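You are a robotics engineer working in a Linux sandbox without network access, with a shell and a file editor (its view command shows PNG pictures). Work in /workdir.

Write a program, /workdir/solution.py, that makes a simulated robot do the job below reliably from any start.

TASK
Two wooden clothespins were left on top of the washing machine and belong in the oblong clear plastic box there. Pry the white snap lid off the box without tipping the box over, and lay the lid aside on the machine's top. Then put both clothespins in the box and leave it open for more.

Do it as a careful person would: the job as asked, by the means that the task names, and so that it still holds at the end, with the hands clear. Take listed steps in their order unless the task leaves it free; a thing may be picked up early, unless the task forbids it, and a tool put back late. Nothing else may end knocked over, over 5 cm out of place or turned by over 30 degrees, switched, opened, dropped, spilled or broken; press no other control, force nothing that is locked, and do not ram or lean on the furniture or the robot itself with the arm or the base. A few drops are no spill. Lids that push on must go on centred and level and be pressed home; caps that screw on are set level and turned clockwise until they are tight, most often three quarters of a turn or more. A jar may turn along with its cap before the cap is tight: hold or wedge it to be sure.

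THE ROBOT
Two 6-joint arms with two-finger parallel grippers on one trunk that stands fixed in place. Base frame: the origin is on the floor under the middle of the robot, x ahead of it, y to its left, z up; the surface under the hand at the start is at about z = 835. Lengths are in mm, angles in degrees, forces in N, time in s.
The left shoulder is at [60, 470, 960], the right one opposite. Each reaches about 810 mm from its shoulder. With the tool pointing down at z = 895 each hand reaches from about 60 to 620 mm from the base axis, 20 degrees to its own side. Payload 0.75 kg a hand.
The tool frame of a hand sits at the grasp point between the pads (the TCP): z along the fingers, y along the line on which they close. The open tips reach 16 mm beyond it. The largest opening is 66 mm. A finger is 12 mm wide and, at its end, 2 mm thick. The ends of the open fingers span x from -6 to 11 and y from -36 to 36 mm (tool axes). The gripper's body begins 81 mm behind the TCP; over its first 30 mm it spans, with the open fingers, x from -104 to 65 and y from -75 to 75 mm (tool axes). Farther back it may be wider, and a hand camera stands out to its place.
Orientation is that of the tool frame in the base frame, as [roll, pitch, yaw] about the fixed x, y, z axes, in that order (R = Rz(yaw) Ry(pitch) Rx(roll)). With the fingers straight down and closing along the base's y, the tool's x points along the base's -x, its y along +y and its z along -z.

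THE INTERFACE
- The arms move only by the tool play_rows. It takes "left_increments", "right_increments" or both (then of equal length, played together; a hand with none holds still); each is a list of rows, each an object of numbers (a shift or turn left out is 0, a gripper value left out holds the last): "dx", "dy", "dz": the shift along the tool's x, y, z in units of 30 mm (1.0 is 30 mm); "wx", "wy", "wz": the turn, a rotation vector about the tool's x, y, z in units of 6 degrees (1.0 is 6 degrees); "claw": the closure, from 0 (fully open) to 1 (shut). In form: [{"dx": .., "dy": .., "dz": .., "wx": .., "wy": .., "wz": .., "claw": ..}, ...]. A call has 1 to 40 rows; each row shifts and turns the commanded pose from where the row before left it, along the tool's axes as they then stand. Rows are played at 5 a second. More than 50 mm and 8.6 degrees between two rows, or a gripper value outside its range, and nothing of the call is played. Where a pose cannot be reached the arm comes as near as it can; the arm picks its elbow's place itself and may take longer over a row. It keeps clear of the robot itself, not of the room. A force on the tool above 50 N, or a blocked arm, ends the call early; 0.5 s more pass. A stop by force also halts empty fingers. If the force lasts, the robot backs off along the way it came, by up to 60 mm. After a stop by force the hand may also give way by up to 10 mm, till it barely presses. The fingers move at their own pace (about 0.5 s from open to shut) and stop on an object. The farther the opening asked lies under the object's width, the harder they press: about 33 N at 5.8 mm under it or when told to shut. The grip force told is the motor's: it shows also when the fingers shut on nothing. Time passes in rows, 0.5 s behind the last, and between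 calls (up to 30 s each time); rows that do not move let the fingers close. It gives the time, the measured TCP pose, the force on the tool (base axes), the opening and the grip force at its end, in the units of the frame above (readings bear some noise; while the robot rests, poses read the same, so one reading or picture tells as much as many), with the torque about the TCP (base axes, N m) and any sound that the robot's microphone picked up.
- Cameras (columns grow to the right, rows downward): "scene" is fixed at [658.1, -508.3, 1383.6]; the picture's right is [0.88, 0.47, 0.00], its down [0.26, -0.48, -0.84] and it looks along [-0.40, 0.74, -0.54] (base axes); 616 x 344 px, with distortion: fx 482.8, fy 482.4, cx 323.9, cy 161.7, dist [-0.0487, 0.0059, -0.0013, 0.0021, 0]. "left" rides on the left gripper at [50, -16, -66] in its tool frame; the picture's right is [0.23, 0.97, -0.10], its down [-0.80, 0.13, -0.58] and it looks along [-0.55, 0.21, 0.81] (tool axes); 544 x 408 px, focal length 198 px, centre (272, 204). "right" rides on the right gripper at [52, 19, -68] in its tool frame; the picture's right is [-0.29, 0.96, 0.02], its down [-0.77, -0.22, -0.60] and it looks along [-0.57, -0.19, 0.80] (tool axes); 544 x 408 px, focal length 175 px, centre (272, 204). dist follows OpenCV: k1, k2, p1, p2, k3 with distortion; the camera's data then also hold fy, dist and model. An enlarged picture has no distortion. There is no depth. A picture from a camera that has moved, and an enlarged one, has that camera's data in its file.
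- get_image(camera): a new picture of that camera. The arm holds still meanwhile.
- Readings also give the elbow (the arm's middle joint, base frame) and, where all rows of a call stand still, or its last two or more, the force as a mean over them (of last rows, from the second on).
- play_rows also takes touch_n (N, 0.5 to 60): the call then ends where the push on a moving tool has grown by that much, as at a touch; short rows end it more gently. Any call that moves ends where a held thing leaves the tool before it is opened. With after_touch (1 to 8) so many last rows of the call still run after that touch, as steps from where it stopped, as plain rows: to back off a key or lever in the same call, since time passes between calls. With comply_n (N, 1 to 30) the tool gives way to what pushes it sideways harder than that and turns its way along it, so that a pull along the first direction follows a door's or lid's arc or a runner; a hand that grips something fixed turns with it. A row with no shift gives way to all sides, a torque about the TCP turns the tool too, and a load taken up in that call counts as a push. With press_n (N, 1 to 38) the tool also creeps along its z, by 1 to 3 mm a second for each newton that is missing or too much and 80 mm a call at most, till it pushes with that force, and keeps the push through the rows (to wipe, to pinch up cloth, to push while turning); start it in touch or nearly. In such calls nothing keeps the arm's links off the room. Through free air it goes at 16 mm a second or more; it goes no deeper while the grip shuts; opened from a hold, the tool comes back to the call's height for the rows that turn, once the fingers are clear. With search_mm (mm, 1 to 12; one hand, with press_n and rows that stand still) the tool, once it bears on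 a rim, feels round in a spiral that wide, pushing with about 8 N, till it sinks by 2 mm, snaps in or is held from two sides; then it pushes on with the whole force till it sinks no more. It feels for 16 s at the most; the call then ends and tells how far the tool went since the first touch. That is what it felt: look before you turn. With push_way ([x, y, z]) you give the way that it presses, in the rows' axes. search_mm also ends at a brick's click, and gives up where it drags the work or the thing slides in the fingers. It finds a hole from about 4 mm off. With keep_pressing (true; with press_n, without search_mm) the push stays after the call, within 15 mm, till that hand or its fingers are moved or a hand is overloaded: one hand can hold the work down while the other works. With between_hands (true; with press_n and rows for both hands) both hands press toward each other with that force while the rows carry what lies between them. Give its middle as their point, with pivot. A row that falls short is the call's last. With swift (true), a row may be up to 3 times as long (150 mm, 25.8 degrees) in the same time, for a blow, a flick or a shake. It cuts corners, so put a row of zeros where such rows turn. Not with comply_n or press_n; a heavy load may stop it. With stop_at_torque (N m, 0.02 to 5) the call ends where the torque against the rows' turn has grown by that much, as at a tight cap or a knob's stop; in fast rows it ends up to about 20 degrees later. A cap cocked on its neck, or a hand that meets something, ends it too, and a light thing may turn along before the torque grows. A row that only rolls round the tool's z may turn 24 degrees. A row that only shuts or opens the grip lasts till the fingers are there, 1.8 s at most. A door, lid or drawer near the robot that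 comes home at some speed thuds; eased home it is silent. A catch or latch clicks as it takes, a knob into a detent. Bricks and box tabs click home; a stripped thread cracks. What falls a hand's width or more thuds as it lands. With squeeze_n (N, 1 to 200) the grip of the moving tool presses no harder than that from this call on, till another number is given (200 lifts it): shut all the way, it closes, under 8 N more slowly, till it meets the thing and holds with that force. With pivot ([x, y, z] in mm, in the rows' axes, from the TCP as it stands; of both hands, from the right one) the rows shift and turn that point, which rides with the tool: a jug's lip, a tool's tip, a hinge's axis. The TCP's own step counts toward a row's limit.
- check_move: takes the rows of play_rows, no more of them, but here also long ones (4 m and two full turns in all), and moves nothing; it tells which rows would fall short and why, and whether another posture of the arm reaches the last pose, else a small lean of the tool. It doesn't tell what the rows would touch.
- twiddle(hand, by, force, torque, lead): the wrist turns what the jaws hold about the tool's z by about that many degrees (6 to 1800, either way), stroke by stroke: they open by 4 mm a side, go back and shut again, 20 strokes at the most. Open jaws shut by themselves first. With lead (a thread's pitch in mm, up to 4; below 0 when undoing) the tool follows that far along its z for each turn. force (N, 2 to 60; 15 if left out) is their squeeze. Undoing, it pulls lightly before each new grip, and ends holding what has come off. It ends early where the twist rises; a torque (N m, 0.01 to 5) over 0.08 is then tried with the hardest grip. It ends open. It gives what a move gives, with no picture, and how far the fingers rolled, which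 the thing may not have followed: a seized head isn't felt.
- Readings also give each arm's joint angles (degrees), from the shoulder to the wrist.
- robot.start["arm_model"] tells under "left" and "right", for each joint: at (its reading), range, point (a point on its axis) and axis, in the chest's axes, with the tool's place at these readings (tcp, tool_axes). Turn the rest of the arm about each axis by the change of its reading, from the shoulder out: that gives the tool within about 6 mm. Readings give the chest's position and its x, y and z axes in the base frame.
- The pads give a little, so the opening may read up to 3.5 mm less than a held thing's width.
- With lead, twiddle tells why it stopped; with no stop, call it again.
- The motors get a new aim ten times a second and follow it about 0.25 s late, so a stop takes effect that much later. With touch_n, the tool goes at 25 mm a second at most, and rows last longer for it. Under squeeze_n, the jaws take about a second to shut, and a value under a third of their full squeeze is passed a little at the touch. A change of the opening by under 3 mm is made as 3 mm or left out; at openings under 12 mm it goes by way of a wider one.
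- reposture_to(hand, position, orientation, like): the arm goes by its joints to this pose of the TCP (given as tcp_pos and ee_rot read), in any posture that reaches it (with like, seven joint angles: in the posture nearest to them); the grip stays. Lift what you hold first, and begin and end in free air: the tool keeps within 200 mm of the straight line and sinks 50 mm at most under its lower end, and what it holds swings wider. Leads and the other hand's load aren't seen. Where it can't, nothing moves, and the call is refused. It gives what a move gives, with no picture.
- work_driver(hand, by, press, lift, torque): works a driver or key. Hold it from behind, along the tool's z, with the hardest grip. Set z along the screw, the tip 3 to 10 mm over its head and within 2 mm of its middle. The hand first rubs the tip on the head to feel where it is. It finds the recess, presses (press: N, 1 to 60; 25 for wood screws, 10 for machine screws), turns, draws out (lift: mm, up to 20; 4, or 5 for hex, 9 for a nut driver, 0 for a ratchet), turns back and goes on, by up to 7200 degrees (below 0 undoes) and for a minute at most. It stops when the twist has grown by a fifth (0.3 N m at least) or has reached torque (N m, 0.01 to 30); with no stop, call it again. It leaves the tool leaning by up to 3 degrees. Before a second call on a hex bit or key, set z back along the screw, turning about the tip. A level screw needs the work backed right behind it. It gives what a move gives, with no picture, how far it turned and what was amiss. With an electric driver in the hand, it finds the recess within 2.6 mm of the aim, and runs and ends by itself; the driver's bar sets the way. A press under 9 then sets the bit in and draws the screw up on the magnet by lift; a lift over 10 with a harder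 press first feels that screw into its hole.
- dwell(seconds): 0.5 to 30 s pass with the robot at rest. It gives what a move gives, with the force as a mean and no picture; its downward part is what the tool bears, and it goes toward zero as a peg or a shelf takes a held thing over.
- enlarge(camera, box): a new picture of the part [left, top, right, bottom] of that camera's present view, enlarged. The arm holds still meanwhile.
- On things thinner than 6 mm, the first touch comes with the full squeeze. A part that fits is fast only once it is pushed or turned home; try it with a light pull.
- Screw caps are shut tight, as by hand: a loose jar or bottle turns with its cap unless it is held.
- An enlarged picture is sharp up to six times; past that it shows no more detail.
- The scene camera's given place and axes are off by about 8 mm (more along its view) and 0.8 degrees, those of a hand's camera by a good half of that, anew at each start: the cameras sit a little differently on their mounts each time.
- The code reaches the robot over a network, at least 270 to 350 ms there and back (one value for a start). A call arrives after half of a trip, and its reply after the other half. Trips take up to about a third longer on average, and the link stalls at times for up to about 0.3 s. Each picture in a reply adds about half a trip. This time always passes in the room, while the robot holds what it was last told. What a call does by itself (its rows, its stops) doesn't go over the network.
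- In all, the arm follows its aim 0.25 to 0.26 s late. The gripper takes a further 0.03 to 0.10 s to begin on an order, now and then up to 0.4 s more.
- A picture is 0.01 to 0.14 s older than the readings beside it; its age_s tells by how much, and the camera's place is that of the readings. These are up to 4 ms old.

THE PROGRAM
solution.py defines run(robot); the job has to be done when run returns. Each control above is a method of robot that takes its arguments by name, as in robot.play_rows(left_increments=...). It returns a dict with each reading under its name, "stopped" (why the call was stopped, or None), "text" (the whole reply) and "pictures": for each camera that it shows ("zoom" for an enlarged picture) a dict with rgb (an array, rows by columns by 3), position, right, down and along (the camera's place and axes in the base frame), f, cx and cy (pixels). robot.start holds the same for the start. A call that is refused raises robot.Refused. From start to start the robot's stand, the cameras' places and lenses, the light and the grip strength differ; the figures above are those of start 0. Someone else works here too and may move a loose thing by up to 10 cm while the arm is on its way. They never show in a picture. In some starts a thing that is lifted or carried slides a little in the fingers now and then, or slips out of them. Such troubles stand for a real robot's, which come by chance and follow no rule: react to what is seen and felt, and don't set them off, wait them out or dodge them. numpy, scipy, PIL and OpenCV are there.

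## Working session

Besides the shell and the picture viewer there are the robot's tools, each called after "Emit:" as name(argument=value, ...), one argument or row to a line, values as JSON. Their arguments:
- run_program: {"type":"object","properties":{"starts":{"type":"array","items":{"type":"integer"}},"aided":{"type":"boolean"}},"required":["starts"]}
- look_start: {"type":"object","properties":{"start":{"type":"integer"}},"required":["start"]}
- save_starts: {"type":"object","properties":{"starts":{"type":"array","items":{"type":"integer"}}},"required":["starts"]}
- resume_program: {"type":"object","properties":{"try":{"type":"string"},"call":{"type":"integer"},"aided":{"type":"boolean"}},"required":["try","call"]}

Start 0 reads:
time: 0.0
left_tcp_pos: [262.2, 123.4, 1093.3]
left_ee_rot: [179.4, -0.4, -180.0]
left_ft_force: [0.9, 0.8, -0.2]
left_ft_torque: [-0.03, -0.03, 0.01]
left_finger_gap: 66.1
left_grip_force: 0.0
left_joint angles: [59.7, 9.4, 0.0, 71.7, 0.1, 99.7, 59.6]
left_elbow: [113.9, 377.0, 1246.1]
right_tcp_pos: [277.4, -85.2, 1092.2]
right_ee_rot: [-179.3, -0.4, -180.0]
right_ft_force: [-0.3, -0.7, 0.9]
right_ft_torque: [-0.01, 0.03, 0.03]
right_finger_gap: 66.1
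right_grip_force: 0.1
right_joint angles: [60.5, 18.6, 0.0, 58.5, 0.0, 103.6, 60.5]
right_elbow: [135.1, -336.9, 1224.9]
chest position: [-0.1, 0.1, 960.0]
chest axes: [[1.0, 0.0, 0.0], [0.0, 1.0, 0.0], [0.0, 0.0, 1.0]]
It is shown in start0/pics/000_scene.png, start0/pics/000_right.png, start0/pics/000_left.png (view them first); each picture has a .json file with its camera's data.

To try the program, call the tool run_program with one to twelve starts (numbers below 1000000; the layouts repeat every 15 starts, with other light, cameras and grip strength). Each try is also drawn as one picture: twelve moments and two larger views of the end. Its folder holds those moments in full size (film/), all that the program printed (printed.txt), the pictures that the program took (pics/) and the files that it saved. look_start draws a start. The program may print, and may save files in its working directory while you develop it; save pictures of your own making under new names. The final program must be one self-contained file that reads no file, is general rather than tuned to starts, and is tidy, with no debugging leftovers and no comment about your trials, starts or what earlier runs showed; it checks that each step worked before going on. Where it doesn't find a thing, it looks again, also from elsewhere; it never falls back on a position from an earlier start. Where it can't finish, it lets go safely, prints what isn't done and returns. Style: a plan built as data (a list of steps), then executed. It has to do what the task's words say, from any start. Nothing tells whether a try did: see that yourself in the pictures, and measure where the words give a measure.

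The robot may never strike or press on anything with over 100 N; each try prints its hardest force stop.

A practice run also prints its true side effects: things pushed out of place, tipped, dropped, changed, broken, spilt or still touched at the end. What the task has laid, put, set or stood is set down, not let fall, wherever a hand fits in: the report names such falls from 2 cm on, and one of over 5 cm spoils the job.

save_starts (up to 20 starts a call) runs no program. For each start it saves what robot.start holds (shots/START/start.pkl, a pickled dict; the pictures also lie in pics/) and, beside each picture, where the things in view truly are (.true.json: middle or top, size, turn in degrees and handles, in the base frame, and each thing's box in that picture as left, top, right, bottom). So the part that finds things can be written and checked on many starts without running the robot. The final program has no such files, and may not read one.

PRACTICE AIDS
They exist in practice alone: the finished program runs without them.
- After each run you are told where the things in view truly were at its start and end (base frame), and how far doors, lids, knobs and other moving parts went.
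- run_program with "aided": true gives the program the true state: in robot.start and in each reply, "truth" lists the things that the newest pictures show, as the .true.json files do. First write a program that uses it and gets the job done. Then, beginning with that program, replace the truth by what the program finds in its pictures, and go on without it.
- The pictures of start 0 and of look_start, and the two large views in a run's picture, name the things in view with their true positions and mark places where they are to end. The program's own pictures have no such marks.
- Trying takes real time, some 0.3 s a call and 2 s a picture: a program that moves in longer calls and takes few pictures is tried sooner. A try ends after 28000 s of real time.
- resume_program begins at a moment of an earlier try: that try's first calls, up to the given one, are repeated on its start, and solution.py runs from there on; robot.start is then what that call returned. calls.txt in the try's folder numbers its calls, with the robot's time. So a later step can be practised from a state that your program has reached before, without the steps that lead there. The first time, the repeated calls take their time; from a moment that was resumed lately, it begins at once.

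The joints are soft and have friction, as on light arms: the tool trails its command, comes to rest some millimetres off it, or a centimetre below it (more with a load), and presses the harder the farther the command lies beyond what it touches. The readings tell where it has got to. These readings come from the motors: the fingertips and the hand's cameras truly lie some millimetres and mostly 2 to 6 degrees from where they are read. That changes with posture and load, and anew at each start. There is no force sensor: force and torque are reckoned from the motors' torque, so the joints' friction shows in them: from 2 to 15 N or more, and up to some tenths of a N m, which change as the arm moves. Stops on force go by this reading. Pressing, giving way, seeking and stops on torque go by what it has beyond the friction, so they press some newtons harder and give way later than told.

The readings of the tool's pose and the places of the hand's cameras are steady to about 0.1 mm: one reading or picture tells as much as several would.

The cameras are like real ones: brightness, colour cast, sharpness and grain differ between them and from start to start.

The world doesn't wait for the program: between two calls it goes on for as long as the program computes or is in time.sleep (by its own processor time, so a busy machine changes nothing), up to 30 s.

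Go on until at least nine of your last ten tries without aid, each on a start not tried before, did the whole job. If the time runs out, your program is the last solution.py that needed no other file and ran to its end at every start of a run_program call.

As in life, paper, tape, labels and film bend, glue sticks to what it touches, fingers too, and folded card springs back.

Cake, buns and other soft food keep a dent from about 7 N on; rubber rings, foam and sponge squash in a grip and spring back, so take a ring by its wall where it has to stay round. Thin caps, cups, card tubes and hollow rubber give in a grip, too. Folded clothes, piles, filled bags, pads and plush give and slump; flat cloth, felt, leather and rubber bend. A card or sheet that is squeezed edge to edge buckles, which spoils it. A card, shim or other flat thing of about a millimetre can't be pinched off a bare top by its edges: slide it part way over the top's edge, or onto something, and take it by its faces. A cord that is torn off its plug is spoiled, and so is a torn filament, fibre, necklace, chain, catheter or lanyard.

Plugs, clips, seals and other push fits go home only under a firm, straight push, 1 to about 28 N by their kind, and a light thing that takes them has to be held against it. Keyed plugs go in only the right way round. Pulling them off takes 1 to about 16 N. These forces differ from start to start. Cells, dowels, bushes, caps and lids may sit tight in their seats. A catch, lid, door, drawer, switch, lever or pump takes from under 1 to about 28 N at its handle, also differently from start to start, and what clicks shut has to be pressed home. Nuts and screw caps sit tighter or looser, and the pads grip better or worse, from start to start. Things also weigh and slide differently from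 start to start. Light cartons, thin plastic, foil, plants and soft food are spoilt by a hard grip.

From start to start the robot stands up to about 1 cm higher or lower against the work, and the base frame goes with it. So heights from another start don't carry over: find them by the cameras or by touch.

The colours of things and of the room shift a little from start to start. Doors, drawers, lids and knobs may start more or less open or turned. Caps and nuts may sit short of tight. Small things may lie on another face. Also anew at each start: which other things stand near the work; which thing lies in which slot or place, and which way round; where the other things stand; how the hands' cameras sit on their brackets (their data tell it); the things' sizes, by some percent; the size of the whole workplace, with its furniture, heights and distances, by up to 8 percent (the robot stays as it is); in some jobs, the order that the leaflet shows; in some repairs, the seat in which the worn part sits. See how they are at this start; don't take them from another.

```bash
cd /workdir; ls -laR . | head -50; cat start0/pics/*.json; nproc; free -g; python3 -c "import cv2, scipy, numpy; print(cv2.__version__, scipy.__version__, numpy.__version__)"
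```

```text
.:
total 16
drwxr-xr-x  4 agent agent 4096 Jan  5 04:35 .
drwxr-xr-x 22 root  root  4096 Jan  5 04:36 ..
drwxr-xr-x  2 agent agent 4096 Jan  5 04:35 pics
drwxr-xr-x  3 agent agent 4096 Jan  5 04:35 start0

./pics:
total 8
drwxr-xr-x 2 agent agent 4096 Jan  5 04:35 .
drwxr-xr-x 4 agent agent 4096 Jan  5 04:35 ..

./start0:
total 12
drwxr-xr-x 3 agent agent 4096 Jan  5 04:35 .
drwxr-xr-x 4 agent agent 4096 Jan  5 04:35 ..
drwxr-xr-x 2 agent agent 4096 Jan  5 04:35 pics

./start0/pics:
total 944
drwxr-xr-x 2 agent agent   4096 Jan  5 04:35 .
drwxr-xr-x 3 agent agent   4096 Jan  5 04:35 ..
-rw-r--r-- 1 agent agent    193 Jan  1  1970 000_left.json
-rw-r--r-- 1 agent agent 316619 Jan  1  1970 000_left.png
-rw-r--r-- 1 agent agent    198 Jan  1  1970 000_right.json
-rw-r--r-- 1 agent agent 349847 Jan  1  1970 000_right.png
-rw-r--r-- 1 agent agent    273 Jan  1  1970 000_scene.json
-rw-r--r-- 1 agent agent 271596 Jan  1  1970 000_scene.png
{"position": [212.2, 107.6, 1160.6], "right": [-0.2275, 0.9675, 0.1098], "down": [0.8069, 0.1242, 0.5775], "along": [0.5452, 0.22, -0.809], "f": 197.8, "cx": 272.0, "cy": 204.0, "age_s": 0.034}{"position": [224.8, -66.2, 1160.3], "right": [0.2873, 0.9573, -0.0313], "down": [0.7708, -0.2116, 0.6009], "along": [0.5687, -0.1967, -0.7987], "f": 175.0, "cx": 272.0, "cy": 204.0, "age_s": 0.036}{"position": [658.1, -508.3, 1383.6], "right": [0.8819, 0.4714, 0.0], "down": [0.2556, -0.4783, -0.8402], "along": [-0.396, 0.741, -0.5423], "f": 482.8, "cx": 323.9, "cy": 161.7, "fy": 482.4, "dist": [-0.0487, 0.0059, -0.0013, 0.0021, 0], "model": "radial", "age_s": 0.076}2
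               total        used        free      shared  buff/cache   available
Mem:               3           0           3           0           0           3
Swap:              0           0           0
4.12.0 1.16.1 2.3.5
```

View /workdir/start0/pics/000_scene.png

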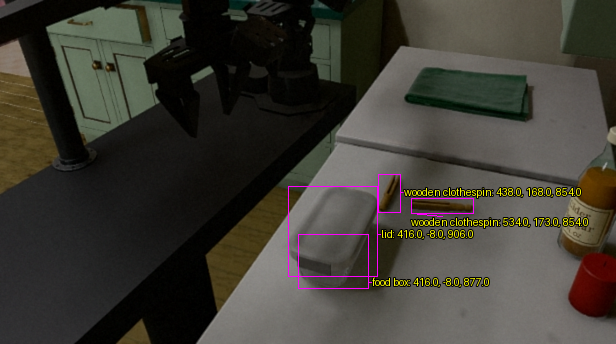

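View /workdir/start0/pics/000_right.png

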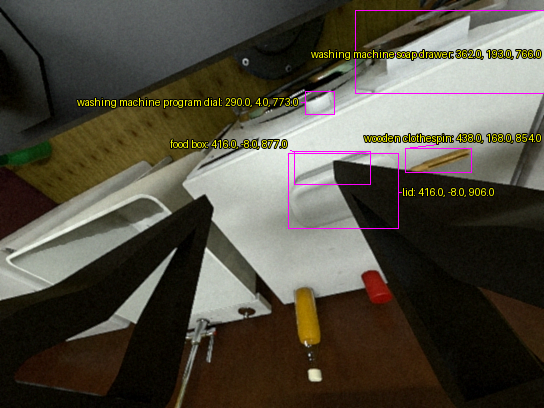

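View /workdir/start0/pics/000_left.png

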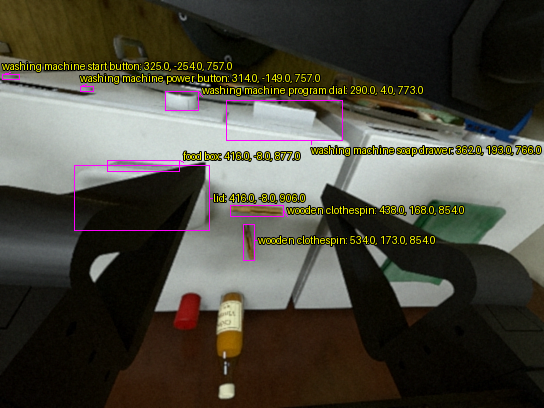

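Emit:
save_starts(
  starts=[0,1,2,3,4,5,6,7,8,9,10,11,12,13,14,15,16,17,18,19],
)

```text
shots/0: start.pkl, pics/000_scene.true.json, pics/000_right.true.json, pics/000_left.true.json
shots/1: start.pkl, pics/000_scene.true.json, pics/000_right.true.json, pics/000_left.true.json
shots/2: start.pkl, pics/000_scene.true.json, pics/000_right.true.json, pics/000_left.true.json
shots/3: start.pkl, pics/000_scene.true.json, pics/000_right.true.json, pics/000_left.true.json
shots/4: start.pkl, pics/000_scene.true.json, pics/000_right.true.json, pics/000_left.true.json
shots/5: start.pkl, pics/000_scene.true.json, pics/000_right.true.json, pics/000_left.true.json
shots/6: start.pkl, pics/000_scene.true.json, pics/000_right.true.json, pics/000_left.true.json
shots/7: start.pkl, pics/000_scene.true.json, pics/000_right.true.json, pics/000_left.true.json
shots/8: start.pkl, pics/000_scene.true.json, pics/000_right.true.json, pics/000_left.true.json
shots/9: start.pkl, pics/000_scene.true.json, pics/000_right.true.json, pics/000_left.true.json
shots/10: start.pkl, pics/000_scene.true.json, pics/000_right.true.json, pics/000_left.true.json
shots/11: start.pkl, pics/000_scene.true.json, pics/000_right.true.json, pics/000_left.true.json
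shots/12: start.pkl, pics/000_scene.true.json, pics/000_right.true.json, pics/000_left.true.json
shots/13: start.pkl, pics/000_scene.true.json, pics/000_right.true.json, pics/000_left.true.json
shots/14: start.pkl, pics/000_scene.true.json, pics/000_right.true.json, pics/000_left.true.json
shots/15: start.pkl, pics/000_scene.true.json, pics/000_right.true.json, pics/000_left.true.json
shots/16: start.pkl, pics/000_scene.true.json, pics/000_right.true.json, pics/000_left.true.json
shots/17: start.pkl, pics/000_scene.true.json, pics/000_right.true.json, pics/000_left.true.json
shots/18: start.pkl, pics/000_scene.true.json, pics/000_right.true.json, pics/000_left.true.json
shots/19: start.pkl, pics/000_scene.true.json, pics/000_right.true.json, pics/000_left.true.json
```

```bash
cd /workdir; ls shots/0/pics; cat shots/0/pics/000_scene.true.json; echo; cat shots/0/pics/000_left.true.json; echo; python3 -c "
import pickle
d=pickle.load(open('shots/0/start.pkl','rb'))
for k,v in d.items():
    if k=='pictures':
        for c,p in v.items(): print(c,{a:(b if a!='rgb' else b.shape) for a,b in p.items()})
    else: print(k,':',v)
"
```

```text
000_left.json
000_left.png
000_left.true.json
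000_right.json
000_right.png
000_right.true.json
000_scene.json
000_scene.png
000_scene.true.json
{"time_s": 0.0, "things": [{"name": "food box", "centre": [416.0, -8.0, 877.0], "size": [163.0, 90.0, 61.0], "yaw": 96.0, "tilt": 0, "foot_top_z": [847.0, 907.0], "box": [298, 234, 368, 288]}, {"name": "wooden clothespin", "centre": [438.0, 168.0, 854.0], "size": [105.0, 14.0, 14.0], "yaw": 96.0, "tilt": 0, "foot_top_z": [847.0, 861.0], "box": [378, 174, 400, 212]}, {"name": "wooden clothespin", "centre": [534.0, 173.0, 854.0], "size": [105.0, 14.0, 14.0], "yaw": -161.0, "tilt": 0, "foot_top_z": [847.0, 861.0], "box": [411, 198, 473, 213]}, {"name": "lid", "centre": [416.0, -8.0, 906.0], "size": [170.0, 98.0, 17.0], "yaw": 96.0, "tilt": 0, "foot_top_z": [898.0, 915.0], "box": [288, 186, 377, 276]}, {"name": "washing machine program dial", "centre": [290.0, 4.0, 773.0], "handles": [[288.0, 4.0, 773.0]], "moves": "turns", "axis": [0.99, 0.1, 0.0], "pivot": [300.0, 5.0, 773.0], "now": -0.0, "shut_open": [0.0, 315.0]}, {"name": "washing machine power button", "centre": [314.0, -149.0, 757.0], "handles": [[313.0, -149.0, 757.0]], "moves": "slides", "axis": [0.99, 0.1, 0.0], "now": -0.0, "shut_open": [0.0, 2.0]}, {"name": "washing machine soap drawer", "centre": [362.0, 193.0, 766.0], "handles": [[257.0, 187.0, 748.0]], "moves": "slides", "axis": [-0.99, -0.1, 0.0], "now": 0.0, "shut_open": [0.0, 200.0]}, {"name": "washing machine start button", "centre": [325.0, -254.0, 757.0], "handles": [[324.0, -254.0, 757.0]], "moves": "slides", "axis": [0.99, 0.1, 0.0], "now": -0.0, "shut_open": [0.0, 2.0]}]}
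{"time_s": 0.0, "things": [{"name": "food box", "centre": [416.0, -8.0, 877.0], "size": [163.0, 90.0, 61.0], "yaw": 96.0, "tilt": 0, "foot_top_z": [847.0, 907.0], "box": [107, 160, 179, 171]}, {"name": "wooden clothespin", "centre": [438.0, 168.0, 854.0], "size": [105.0, 14.0, 14.0], "yaw": 96.0, "tilt": 0, "foot_top_z": [847.0, 861.0], "box": [230, 205, 283, 216]}, {"name": "wooden clothespin", "centre": [534.0, 173.0, 854.0], "size": [105.0, 14.0, 14.0], "yaw": -161.0, "tilt": 0, "foot_top_z": [847.0, 861.0], "box": [243, 224, 254, 260]}, {"name": "lid", "centre": [416.0, -8.0, 906.0], "size": [170.0, 98.0, 17.0], "yaw": 96.0, "tilt": 0, "foot_top_z": [898.0, 915.0], "box": [74, 165, 209, 230]}, {"name": "washing machine program dial", "centre": [290.0, 4.0, 773.0], "handles": [[288.0, 4.0, 773.0]], "moves": "turns", "axis": [0.99, 0.1, 0.0], "pivot": [300.0, 5.0, 773.0], "now": -0.0, "shut_open": [0.0, 315.0], "box": [165, 91, 198, 110]}, {"name": "washing machine power button", "centre": [314.0, -149.0, 757.0], "handles": [[313.0, -149.0, 757.0]], "moves": "slides", "axis": [0.99, 0.1, 0.0], "now": -0.0, "shut_open": [0.0, 2.0], "box": [80, 86, 93, 91]}, {"name": "washing machine soap drawer", "centre": [362.0, 193.0, 766.0], "handles": [[257.0, 187.0, 748.0]], "moves": "slides", "axis": [-0.99, -0.1, 0.0], "now": 0.0, "shut_open": [0.0, 200.0], "box": [226, 100, 342, 140]}, {"name": "washing machine start button", "centre": [325.0, -254.0, 757.0], "handles": [[324.0, -254.0, 757.0]], "moves": "slides", "axis": [0.99, 0.1, 0.0], "now": -0.0, "shut_open": [0.0, 2.0], "box": [2, 74, 19, 79]}]}
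stopped : None
text : time: 0.0
left_tcp_pos: [262.2, 123.4, 1093.3]
left_ee_rot: [179.4, -0.4, -180.0]
left_ft_force: [0.9, 0.8, -0.2]
left_ft_torque: [-0.03, -0.03, 0.01]
left_finger_gap: 66.1
left_grip_force: 0.0
left_joint angles: [59.7, 9.4, 0.0, 71.7, 0.1, 99.7, 59.6]
left_elbow: [113.9, 377.0, 1246.1]
right_tcp_pos: [277.4, -85.2, 1092.2]
right_ee_rot: [-179.3, -0.4, -180.0]
right_ft_force: [-0.3, -0.7, 0.9]
right_ft_torque: [-0.01, 0.03, 0.03]
right_finger_gap: 66.1
right_grip_force: 0.1
right_joint angles: [60.5, 18.6, 0.0, 58.5, 0.0, 103.6, 60.5]
right_elbow: [135.1, -336.9, 1224.9]
chest position: [-0.1, 0.1, 960.0]
chest axes: [[1.0, 0.0, 0.0], [0.0, 1.0, 0.0], [0.0, 0.0, 1.0]]
time : 0.0
left_tcp_pos : [262.2, 123.4, 1093.3]
left_ee_rot : [179.4, -0.4, -180.0]
left_ft_force : [0.9, 0.8, -0.2]
left_ft_torque : [-0.03, -0.03, 0.01]
left_finger_gap : 66.1
left_grip_force : 0.0
left_joint angles : [59.7, 9.4, 0.0, 71.7, 0.1, 99.7, 59.6]
left_elbow : [113.9, 377.0, 1246.1]
right_tcp_pos : [277.4, -85.2, 1092.2]
right_ee_rot : [-179.3, -0.4, -180.0]
right_ft_force : [-0.3, -0.7, 0.9]
right_ft_torque : [-0.01, 0.03, 0.03]
right_finger_gap : 66.1
right_grip_force : 0.1
right_joint angles : [60.5, 18.6, 0.0, 58.5, 0.0, 103.6, 60.5]
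right_elbow : [135.1, -336.9, 1224.9]
chest position : [-0.1, 0.1, 960.0]
chest axes : [[1.0, 0.0, 0.0], [0.0, 1.0, 0.0], [0.0, 0.0, 1.0]]
scene {'position': array([ 658.1, -508.3, 1383.6]), 'right': array([0.8819, 0.4714, 0.    ]), 'down': array([ 0.2556, -0.4783, -0.8402]), 'along': array([-0.396 ,  0.741 , -0.5423]), 'f': 482.8, 'cx': 323.9, 'cy': 161.7, 'fy': 482.4, 'dist': array([-0.0487,  0.0059, -0.0013,  0.0021,  0.    ]), 'model': 'radial', 'age_s': 0.076, 'rgb': (344, 616, 3)}
right {'position': array([ 224.8,  -66.2, 1160.3]), 'right': array([ 0.2873,  0.9573, -0.0313]), 'down': array([ 0.7708, -0.2116,  0.6009]), 'along': array([ 0.5687, -0.1967, -0.7987]), 'f': 175.0, 'cx': 272.0, 'cy': 204.0, 'age_s': 0.036, 'rgb': (408, 544, 3)}
left {'position': array([ 212.2,  107.6, 1160.6]), 'right': array([-0.2275,  0.9675,  0.1098]), 'down': array([0.8069, 0.1242, 0.5775]), 'along': array([ 0.5452,  0.22  , -0.809 ]), 'f': 197.8, 'cx': 272.0, 'cy': 204.0, 'age_s': 0.034, 'rgb': (408, 544, 3)}
arm_model : {'left': {'at': [59.68, 9.38, 0.0, 71.66, 0.08, 99.73, 59.62], 'range': [[-175.0, 175.0], [-104.0, 70.0], [0.0, 0.0], [2.0, 178.0], [-175.0, 175.0], [-105.0, 126.0], [-175.0, 175.0]], 'point': [[60.0, 470.0, -48.0], [60.0, 470.0, 0.0], [60.0, 470.0, 0.0], [114.3, 377.1, 286.3], [214.1, 206.5, 317.4], [264.0, 121.3, 333.0], [263.1, 122.4, 228.3]], 'axis': [[0.0, 0.0, -1.0], [0.8632, 0.5048, 0.0], [0.0, 0.0, 0.0], [0.8632, 0.5048, 0.0], [-0.4987, 0.8527, -0.1557], [0.8633, 0.5047, -0.0014], [0.008, -0.0109, 0.9999]], 'slides': [False, False, False, False, False, False, False], 'tcp': [262.4, 123.4, 133.3], 'tool_axes': [[-1.0, 0.0005, 0.0072], [0.0006, 0.9999, 0.0109], [-0.0072, 0.0109, -0.9999]]}, 'right': {'at': [60.54, 18.63, 0.0, 58.53, 0.01, 103.64, 60.46], 'range':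 [[-175.0, 175.0], [-104.0, 70.0], [0.0, 0.0], [2.0, 178.0], [-175.0, 175.0], [-105.0, 126.0], [-175.0, 175.0]], 'point': [[60.0, -470.0, -48.1], [60.0, -470.0, 0.0], [60.0, -470.0, 0.0], [134.9, -337.4, 265.2], [230.8, -167.6, 309.7], [278.8, -82.7, 331.9], [278.0, -84.0, 227.2]], 'axis': [[0.0, 0.0, 1.0], [-0.8707, 0.4918, 0.0], [0.0, 0.0, 0.0], [-0.8707, 0.4918, 0.0], [0.4795, 0.8489, 0.2222], [-0.8707, 0.4918, 0.0002], [-0.0071, -0.0121, -0.9999]], 'slides': [False, False, False, False, False, False, False], 'tcp': [277.4, -85.2, 132.2], 'tool_axes': [[-1.0, -0.0006, 0.0063], [-0.0006, 0.9999, -0.0121], [-0.0063, -0.0121, -0.9999]]}}
```

```bash
cd /workdir; mkdir -p dev; cat > dev/mont.py <<'E'
import cv2,numpy as np,sys
def mont(ims,cols,out,labels=None):
    h=max(i.shape[0] for i in ims);w=max(i.shape[1] for i in ims)
    rows=(len(ims)+cols-1)//cols
    M=np.zeros((rows*h,cols*w,3),np.uint8)
    for k,i in enumerate(ims):
        i=i.copy()
        if labels: cv2.putText(i,str(labels[k]),(5,20),0,0.6,(0,255,255),2)
        M[k//cols*h:k//cols*h+i.shape[0],k%cols*w:k%cols*w+i.shape[1]]=i
    cv2.imwrite(out,M)
if __name__=='__main__':
    out=sys.argv[1];cols=int(sys.argv[2]);fs=sys.argv[3:]
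    mont([cv2.imread(f) for f in fs],cols,out,[f.split('/')[-1][:-4] for f in fs])
E
python3 -c "
import sys;sys.path.insert(0,'dev')
from mont import *
mont([cv2.imread(f'shots/{i}/pics/000_scene.png') for i in range(0,9)],3,'dev/m1.png',list(range(0,9)))
mont([cv2.imread(f'shots/{i}/pics/000_scene.png') for i in range(9,18)],3,'dev/m2.png',list(range(9,18)))
"
```

```text
(no output)
```

View /workdir/dev/m1.png

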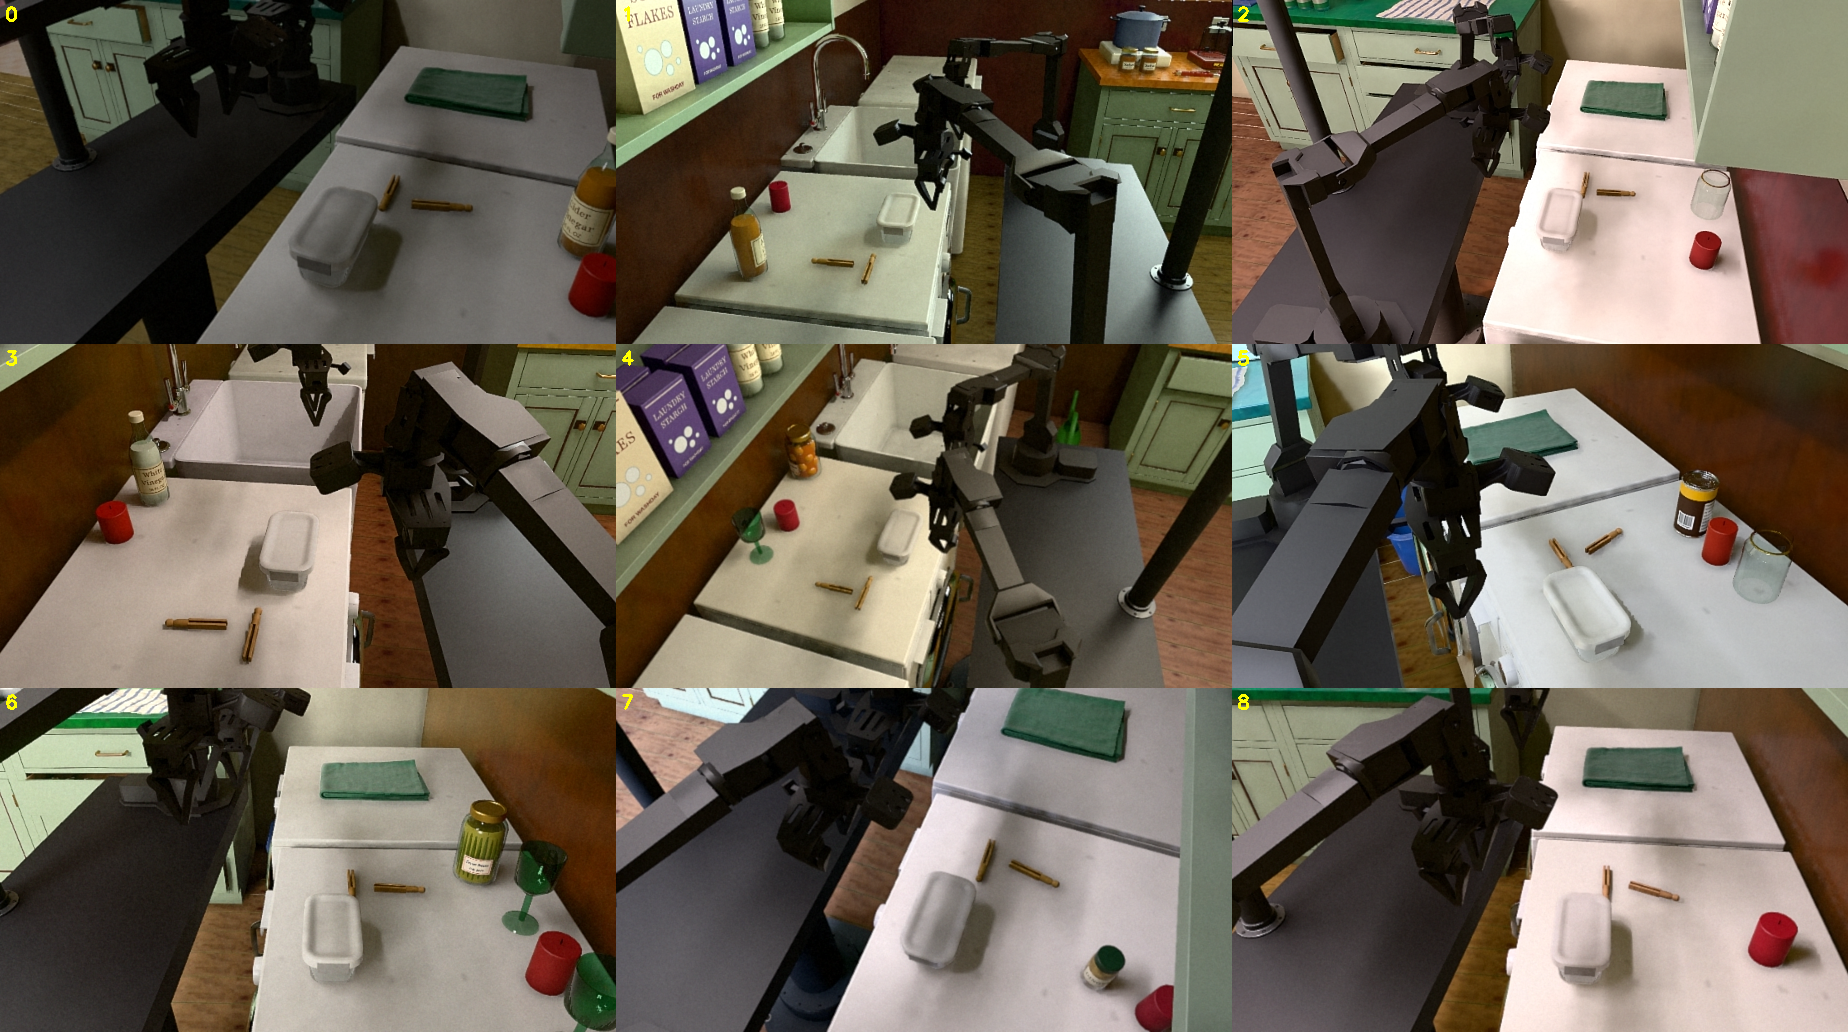

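View /workdir/dev/m2.png

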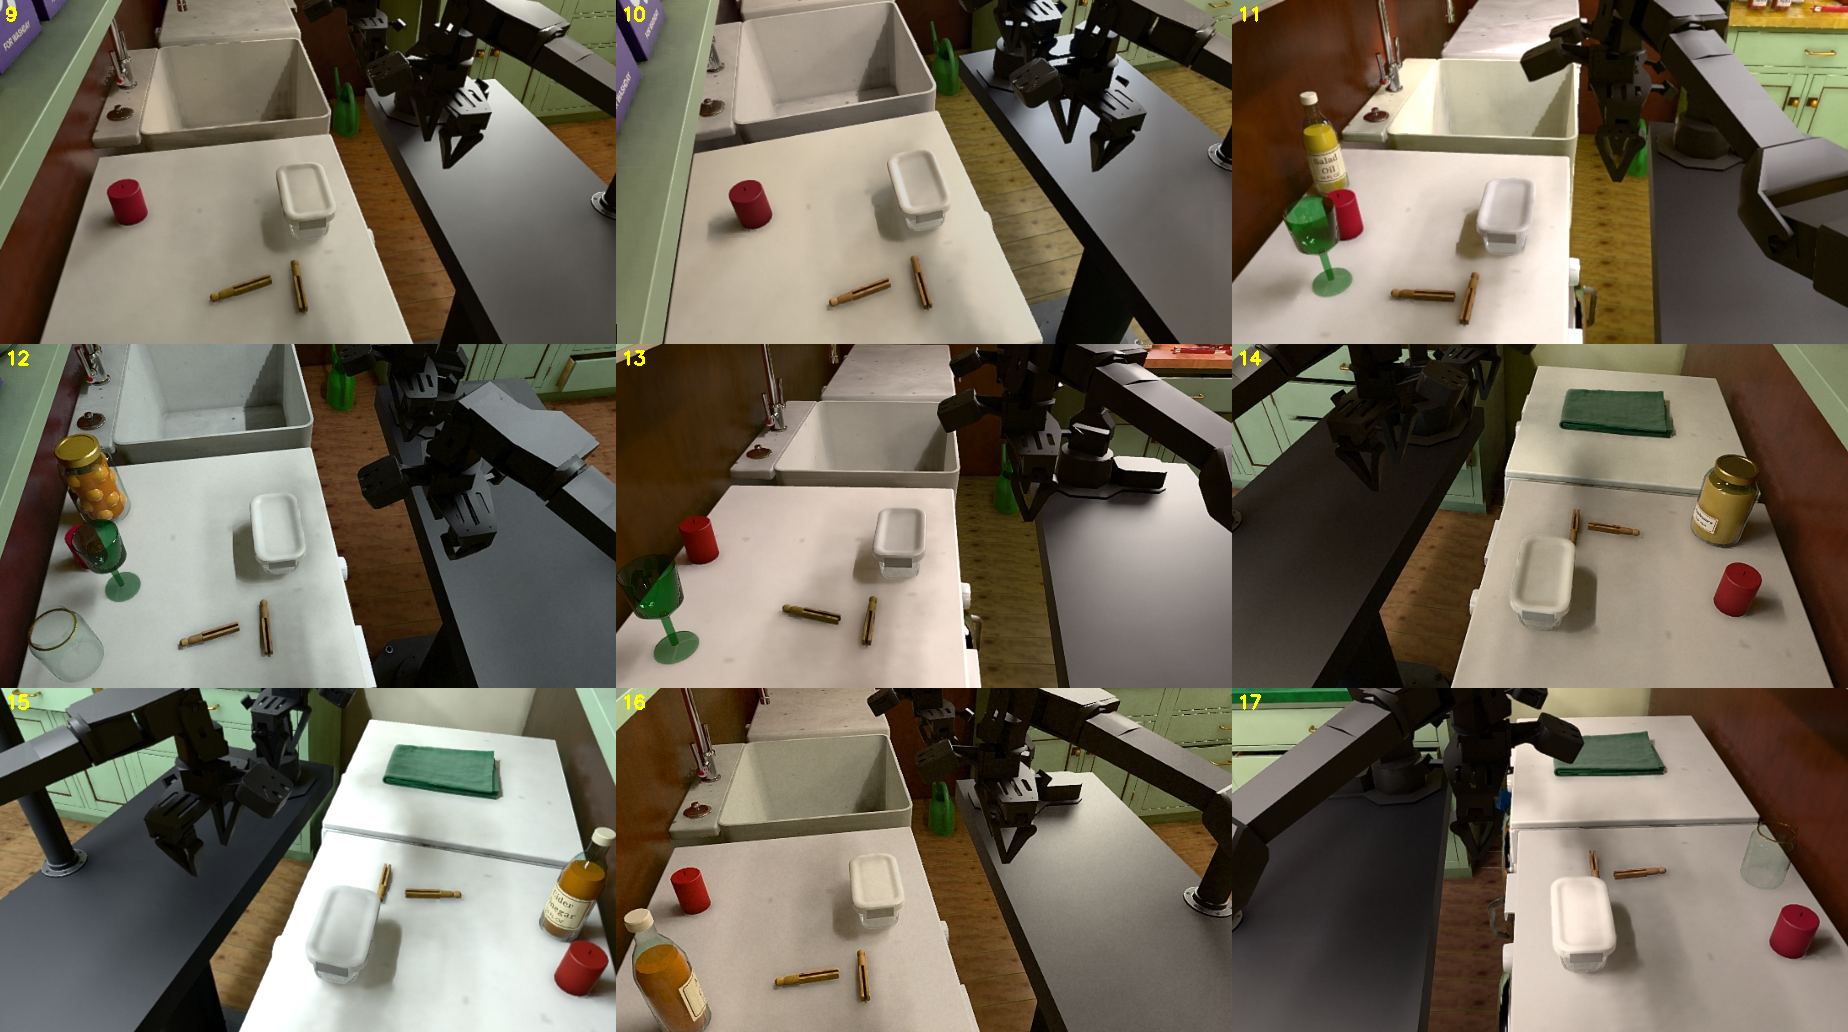

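```bash
cd /workdir; python3 -c "
import json,pickle
for i in range(20):
    T={}
    for c in ['scene']:
        t=json.load(open(f'shots/{i}/pics/000_{c}.true.json'))['things']
    d=pickle.load(open(f'shots/{i}/start.pkl','rb'))
    print(i,' | '.join(f\"{x['name'][-4:]} {[int(v) for v in x['centre']]} {[int(v) for v in x['size']]} {x['yaw']:.0f} {x['foot_top_z'][0]:.0f}\" for x in t if 'size' in x))
    print('     ',d['left_tcp_pos'],d['right_tcp_pos'],d['pictures']['scene']['position'],d['pictures']['scene']['f'],d['pictures']['left']['f'],d['pictures']['right']['f'], d['chest position'], 'dist' in d['pictures']['left'])
"
```

```text
0  box [416, -8, 877] [163, 90, 61] 96 847 | spin [438, 168, 854] [105, 14, 14] 96 847 | spin [534, 173, 854] [105, 14, 14] -161 847 | lid [416, -8, 906] [170, 98, 17] 96 898
      [262.2, 123.4, 1093.3] [277.4, -85.2, 1092.2] [ 658.1 -508.3 1383.6] 482.8 197.8 175.0 [-0.1, 0.1, 960.0] False
1  box [438, -64, 872] [155, 86, 58] 93 843 | spin [470, 110, 850] [100, 13, 13] 93 843 | spin [559, 108, 850] [100, 13, 13] -176 843 | lid [438, -64, 900] [162, 93, 16] 93 891 | ttle [726, 170, 950] [66, 66, 214] -51 843
      [317.1, 158.6, 1086.5] [308.7, -174.2, 1086.1] [ 206.1  925.7 1529.9] 473.3 170.5 206.1 [-0.1, -0.1, 960.0] False
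2  box [434, -131, 887] [159, 88, 59] 85 857 | spin [488, 38, 864] [103, 14, 14] 85 857 | spin [573, 15, 864] [103, 14, 14] -179 857 | lid [434, -131, 915] [166, 96, 16] 85 907
      [285.0, 53.6, 1101.6] [301.0, -187.1, 1103.1] [ 488.  -899.9 1688.8] 454.8 194.4 195.1 [-0.0, 0.0, 960.0] False
3  box [430, -175, 885] [160, 89, 60] 84 855 | spin [487, -8, 862] [103, 14, 14] 84 855 | spin [584, -25, 862] [103, 14, 14] 179 855 | lid [430, -175, 914] [167, 96, 17] 84 906 | ttle [748, -391, 962] [66, 66, 214] -142 855
      [285.0, 57.5, 1100.4] [388.8, -332.6, 1101.7] [ 398.5  461.3 1466.2] 455.3 174.0 201.5 [0.0, -0.0, 959.8] False
4  box [402, -52, 873] [152, 85, 57] 85 844 | spin [458, 116, 851] [99, 13, 13] 85 844 | spin [538, 118, 851] [99, 13, 13] 178 844 | lid [402, -52, 900] [159, 92, 16] 85 892
      [267.1, 113.5, 1110.8] [267.4, -111.9, 1087.0] [ 212.1  708.  1830.2] 454.8 191.9 210.5 [-0.1, 0.0, 960.1] False
5  box [466, -48, 873] [152, 85, 57] 91 845 | spin [502, 125, 851] [98, 13, 13] 91 845 | spin [598, 135, 851] [98, 13, 13] -159 845 | lid [466, -48, 900] [159, 92, 16] 91 893
      [275.1, 92.6, 1086.9] [261.3, -126.7, 1087.0] [ 224.8 -527.4 1452.5] 487.6 199.2 173.1 [0.1, -0.1, 959.9] False
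6  box [438, -86, 871] [151, 84, 56] 92 842 | spin [472, 88, 849] [97, 13, 13] 92 842 | spin [564, 85, 849] [97, 13, 13] 178 842 | lid [438, -86, 898] [157, 91, 16] 92 890
      [278.2, 82.9, 1083.4] [262.3, -124.3, 1132.0] [ 435.5 -633.  1398.5] 463.9 171.2 171.7 [0.0, 0.0, 959.9] False
7  box [421, -63, 880] [160, 89, 60] 90 850 | spin [463, 109, 857] [103, 14, 14] 90 850 | spin [562, 110, 857] [103, 14, 14] 168 850 | lid [421, -63, 909] [167, 96, 17] 90 900
      [278.6, 82.1, 1095.4] [272.1, -101.1, 1094.9] [ 513.8 -413.7 1610.9] 454.8 211.3 208.0 [-0.1, 0.1, 959.9] False
8  box [406, 41, 883] [154, 85, 57] 97 854 | spin [425, 217, 861] [99, 13, 13] 97 854 | spin [519, 212, 861] [99, 13, 13] 167 854 | lid [406, 41, 910] [160, 92, 16] 97 902
      [280.5, 217.8, 1158.9] [278.4, -82.3, 1096.6] [ 474.5 -473.8 1464.3] 468.6 187.0 183.0 [0.0, 0.1, 960.0] False
9  box [439, -59, 887] [160, 89, 60] 91 858 | spin [475, 115, 864] [103, 14, 14] 91 858 | spin [569, 109, 864] [103, 14, 14] -166 858 | lid [439, -59, 916] [167, 96, 17] 91 908
      [272.2, 102.0, 1102.9] [312.9, -167.0, 1103.3] [ 523.6  584.2 1456.1] 453.5 172.4 174.6 [-0.1, -0.2, 960.0] False
10  box [454, -101, 874] [155, 86, 58] 85 846 | spin [508, 68, 852] [100, 13, 13] 85 846 | spin [605, 56, 852] [100, 13, 13] -176 846 | lid [454, -101, 902] [162, 93, 16] 85 894
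      [273.7, 97.0, 1088.7] [263.5, -122.8, 1113.4] [ 616.   486.3 1502.6] 478.0 202.5 212.0 [-0.1, 0.2, 959.9] False
11  box [451, -56, 883] [156, 87, 58] 96 854 | spin [472, 119, 861] [101, 13, 13] 96 854 | spin [545, 130, 861] [101, 13, 13] -173 854 | lid [451, -56, 911] [163, 94, 16] 96 903
      [273.1, 98.8, 1124.4] [273.2, -96.2, 1097.9] [ 288.4  610.1 1417.8] 473.3 176.7 193.0 [-0.0, 0.0, 960.0] False
12  box [480, -64, 880] [155, 86, 58] 93 851 | spin [510, 111, 858] [100, 13, 13] 93 851 | spin [605, 119, 858] [100, 13, 13] -166 851 | lid [480, -64, 908] [162, 93, 16] 93 900
      [266.0, 116.7, 1095.0] [263.0, -123.4, 1094.8] [ 476.3  481.  1578.9] 459.3 209.2 196.0 [0.0, 0.1, 960.1] False
13  box [461, -64, 875] [155, 86, 58] 96 846 | spin [482, 112, 853] [100, 13, 13] 96 846 | spin [580, 114, 853] [100, 13, 13] 173 846 | lid [461, -64, 903] [162, 93, 16] 96 895
      [271.4, 103.9, 1088.9] [266.2, -116.3, 1090.1] [ 324.5  624.7 1381.9] 459.3 185.0 187.9 [-0.0, 0.1, 959.9] False
14  box [477, -41, 879] [156, 87, 58] 94 850 | spin [504, 134, 857] [101, 13, 13] 94 850 | spin [579, 147, 857] [101, 13, 13] -180 850 | lid [477, -41, 907] [163, 94, 16] 94 899
      [314.6, 163.6, 1093.8] [272.6, -100.3, 1127.2] [ 558.4 -532.9 1467.8] 463.9 173.6 194.4 [0.2, -0.1, 959.9] False
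15  box [416, -8, 877] [163, 90, 61] 96 847 | spin [438, 168, 854] [105, 14, 14] 96 847 | spin [534, 173, 854] [105, 14, 14] -161 847 | lid [416, -8, 906] [170, 98, 17] 96 898
      [257.8, 132.6, 1116.8] [266.4, -114.5, 1092.7] [ 560.6 -489.9 1468.6] 459.3 179.2 193.8 [-0.2, -0.1, 960.0] False
16  box [438, -64, 872] [155, 86, 58] 93 843 | spin [470, 110, 850] [100, 13, 13] 93 843 | spin [559, 108, 850] [100, 13, 13] -176 843 | lid [438, -64, 900] [162, 93, 16] 93 891
      [270.5, 105.7, 1085.9] [315.1, -161.9, 1086.5] [ 450.2  603.1 1421.8] 456.8 170.9 170.3 [0.1, 0.0, 960.0] False
17  box [434, -131, 887] [159, 88, 59] 85 857 | spin [488, 38, 864] [103, 14, 14] 85 857 | spin [573, 15, 864] [103, 14, 14] -178 857 | lid [434, -131, 915] [166, 96, 16] 85 907
      [287.2, 40.7, 1101.5] [298.9, -190.6, 1129.7] [ 337.  -635.6 1457.7] 473.3 195.9 208.9 [0.1, 0.0, 960.1] False
18  box [430, -175, 885] [160, 89, 60] 84 855 | spin [487, -8, 862] [103, 14, 14] 84 855 | spin [584, -25, 862] [103, 14, 14] 179 855 | lid [430, -175, 914] [167, 96, 17] 84 906
      [288.7, 33.9, 1100.1] [282.6, -214.5, 1156.2] [ 668.2 -663.9 1413.2] 450.3 193.5 203.6 [-0.1, 0.1, 960.1] False
19  box [402, -52, 873] [152, 85, 57] 85 844 | spin [458, 116, 851] [99, 13, 13] 85 844 | spin [538, 118, 851] [99, 13, 13] 178 844 | lid [402, -52, 900] [159, 92, 16] 85 892
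      [276.4, 88.5, 1086.8] [311.2, -169.2, 1087.0] [ 534.   474.9 1554.6] 445.8 193.8 185.3 [0.1, 0.1, 960.1] False
```

```bash
cd /workdir; cat > solution.py <<'E'
import numpy as np
def run(robot):
    s=robot.start
    print(s.get('truth'))
    print([m for m in dir(robot) if not m.startswith('_')])
    p=s['pictures']['scene']
    lid=[t for t in s['truth'] if t['name']=='lid'][0]
    d=np.array(lid['centre'])-[0,0,20]-p['position']
    u=p['cx']+p['f']*(d@p['right'])/(d@p['along']);v=p['cy']+p['f']*(d@p['down'])/(d@p['along'])
    r=robot.enlarge(camera='scene',box=[int(u-65),int(v-60),int(u+65),int(v+60)])
    print(r['text']); print({k:(v if k!='rgb' else v.shape) for k,v in r['pictures']['zoom'].items()})
    r=robot.play_rows(left_increments=[{'dx':-1}]*3)
    print(r['text']); print(r.keys(), r['pictures'].keys())
    r=robot.play_rows(left_increments=[{'dx':0}]*3)
    print(r['text'])
    r=robot.play_rows(left_increments=[{'dx':1}]*3)
    print(r['text'])
    r=robot.check_move(left_increments=[{'dx':-20}]*1)
    print(r)
    r=robot.dwell(seconds=0.5)
    print(r)
E
```

```text
(no output)
```

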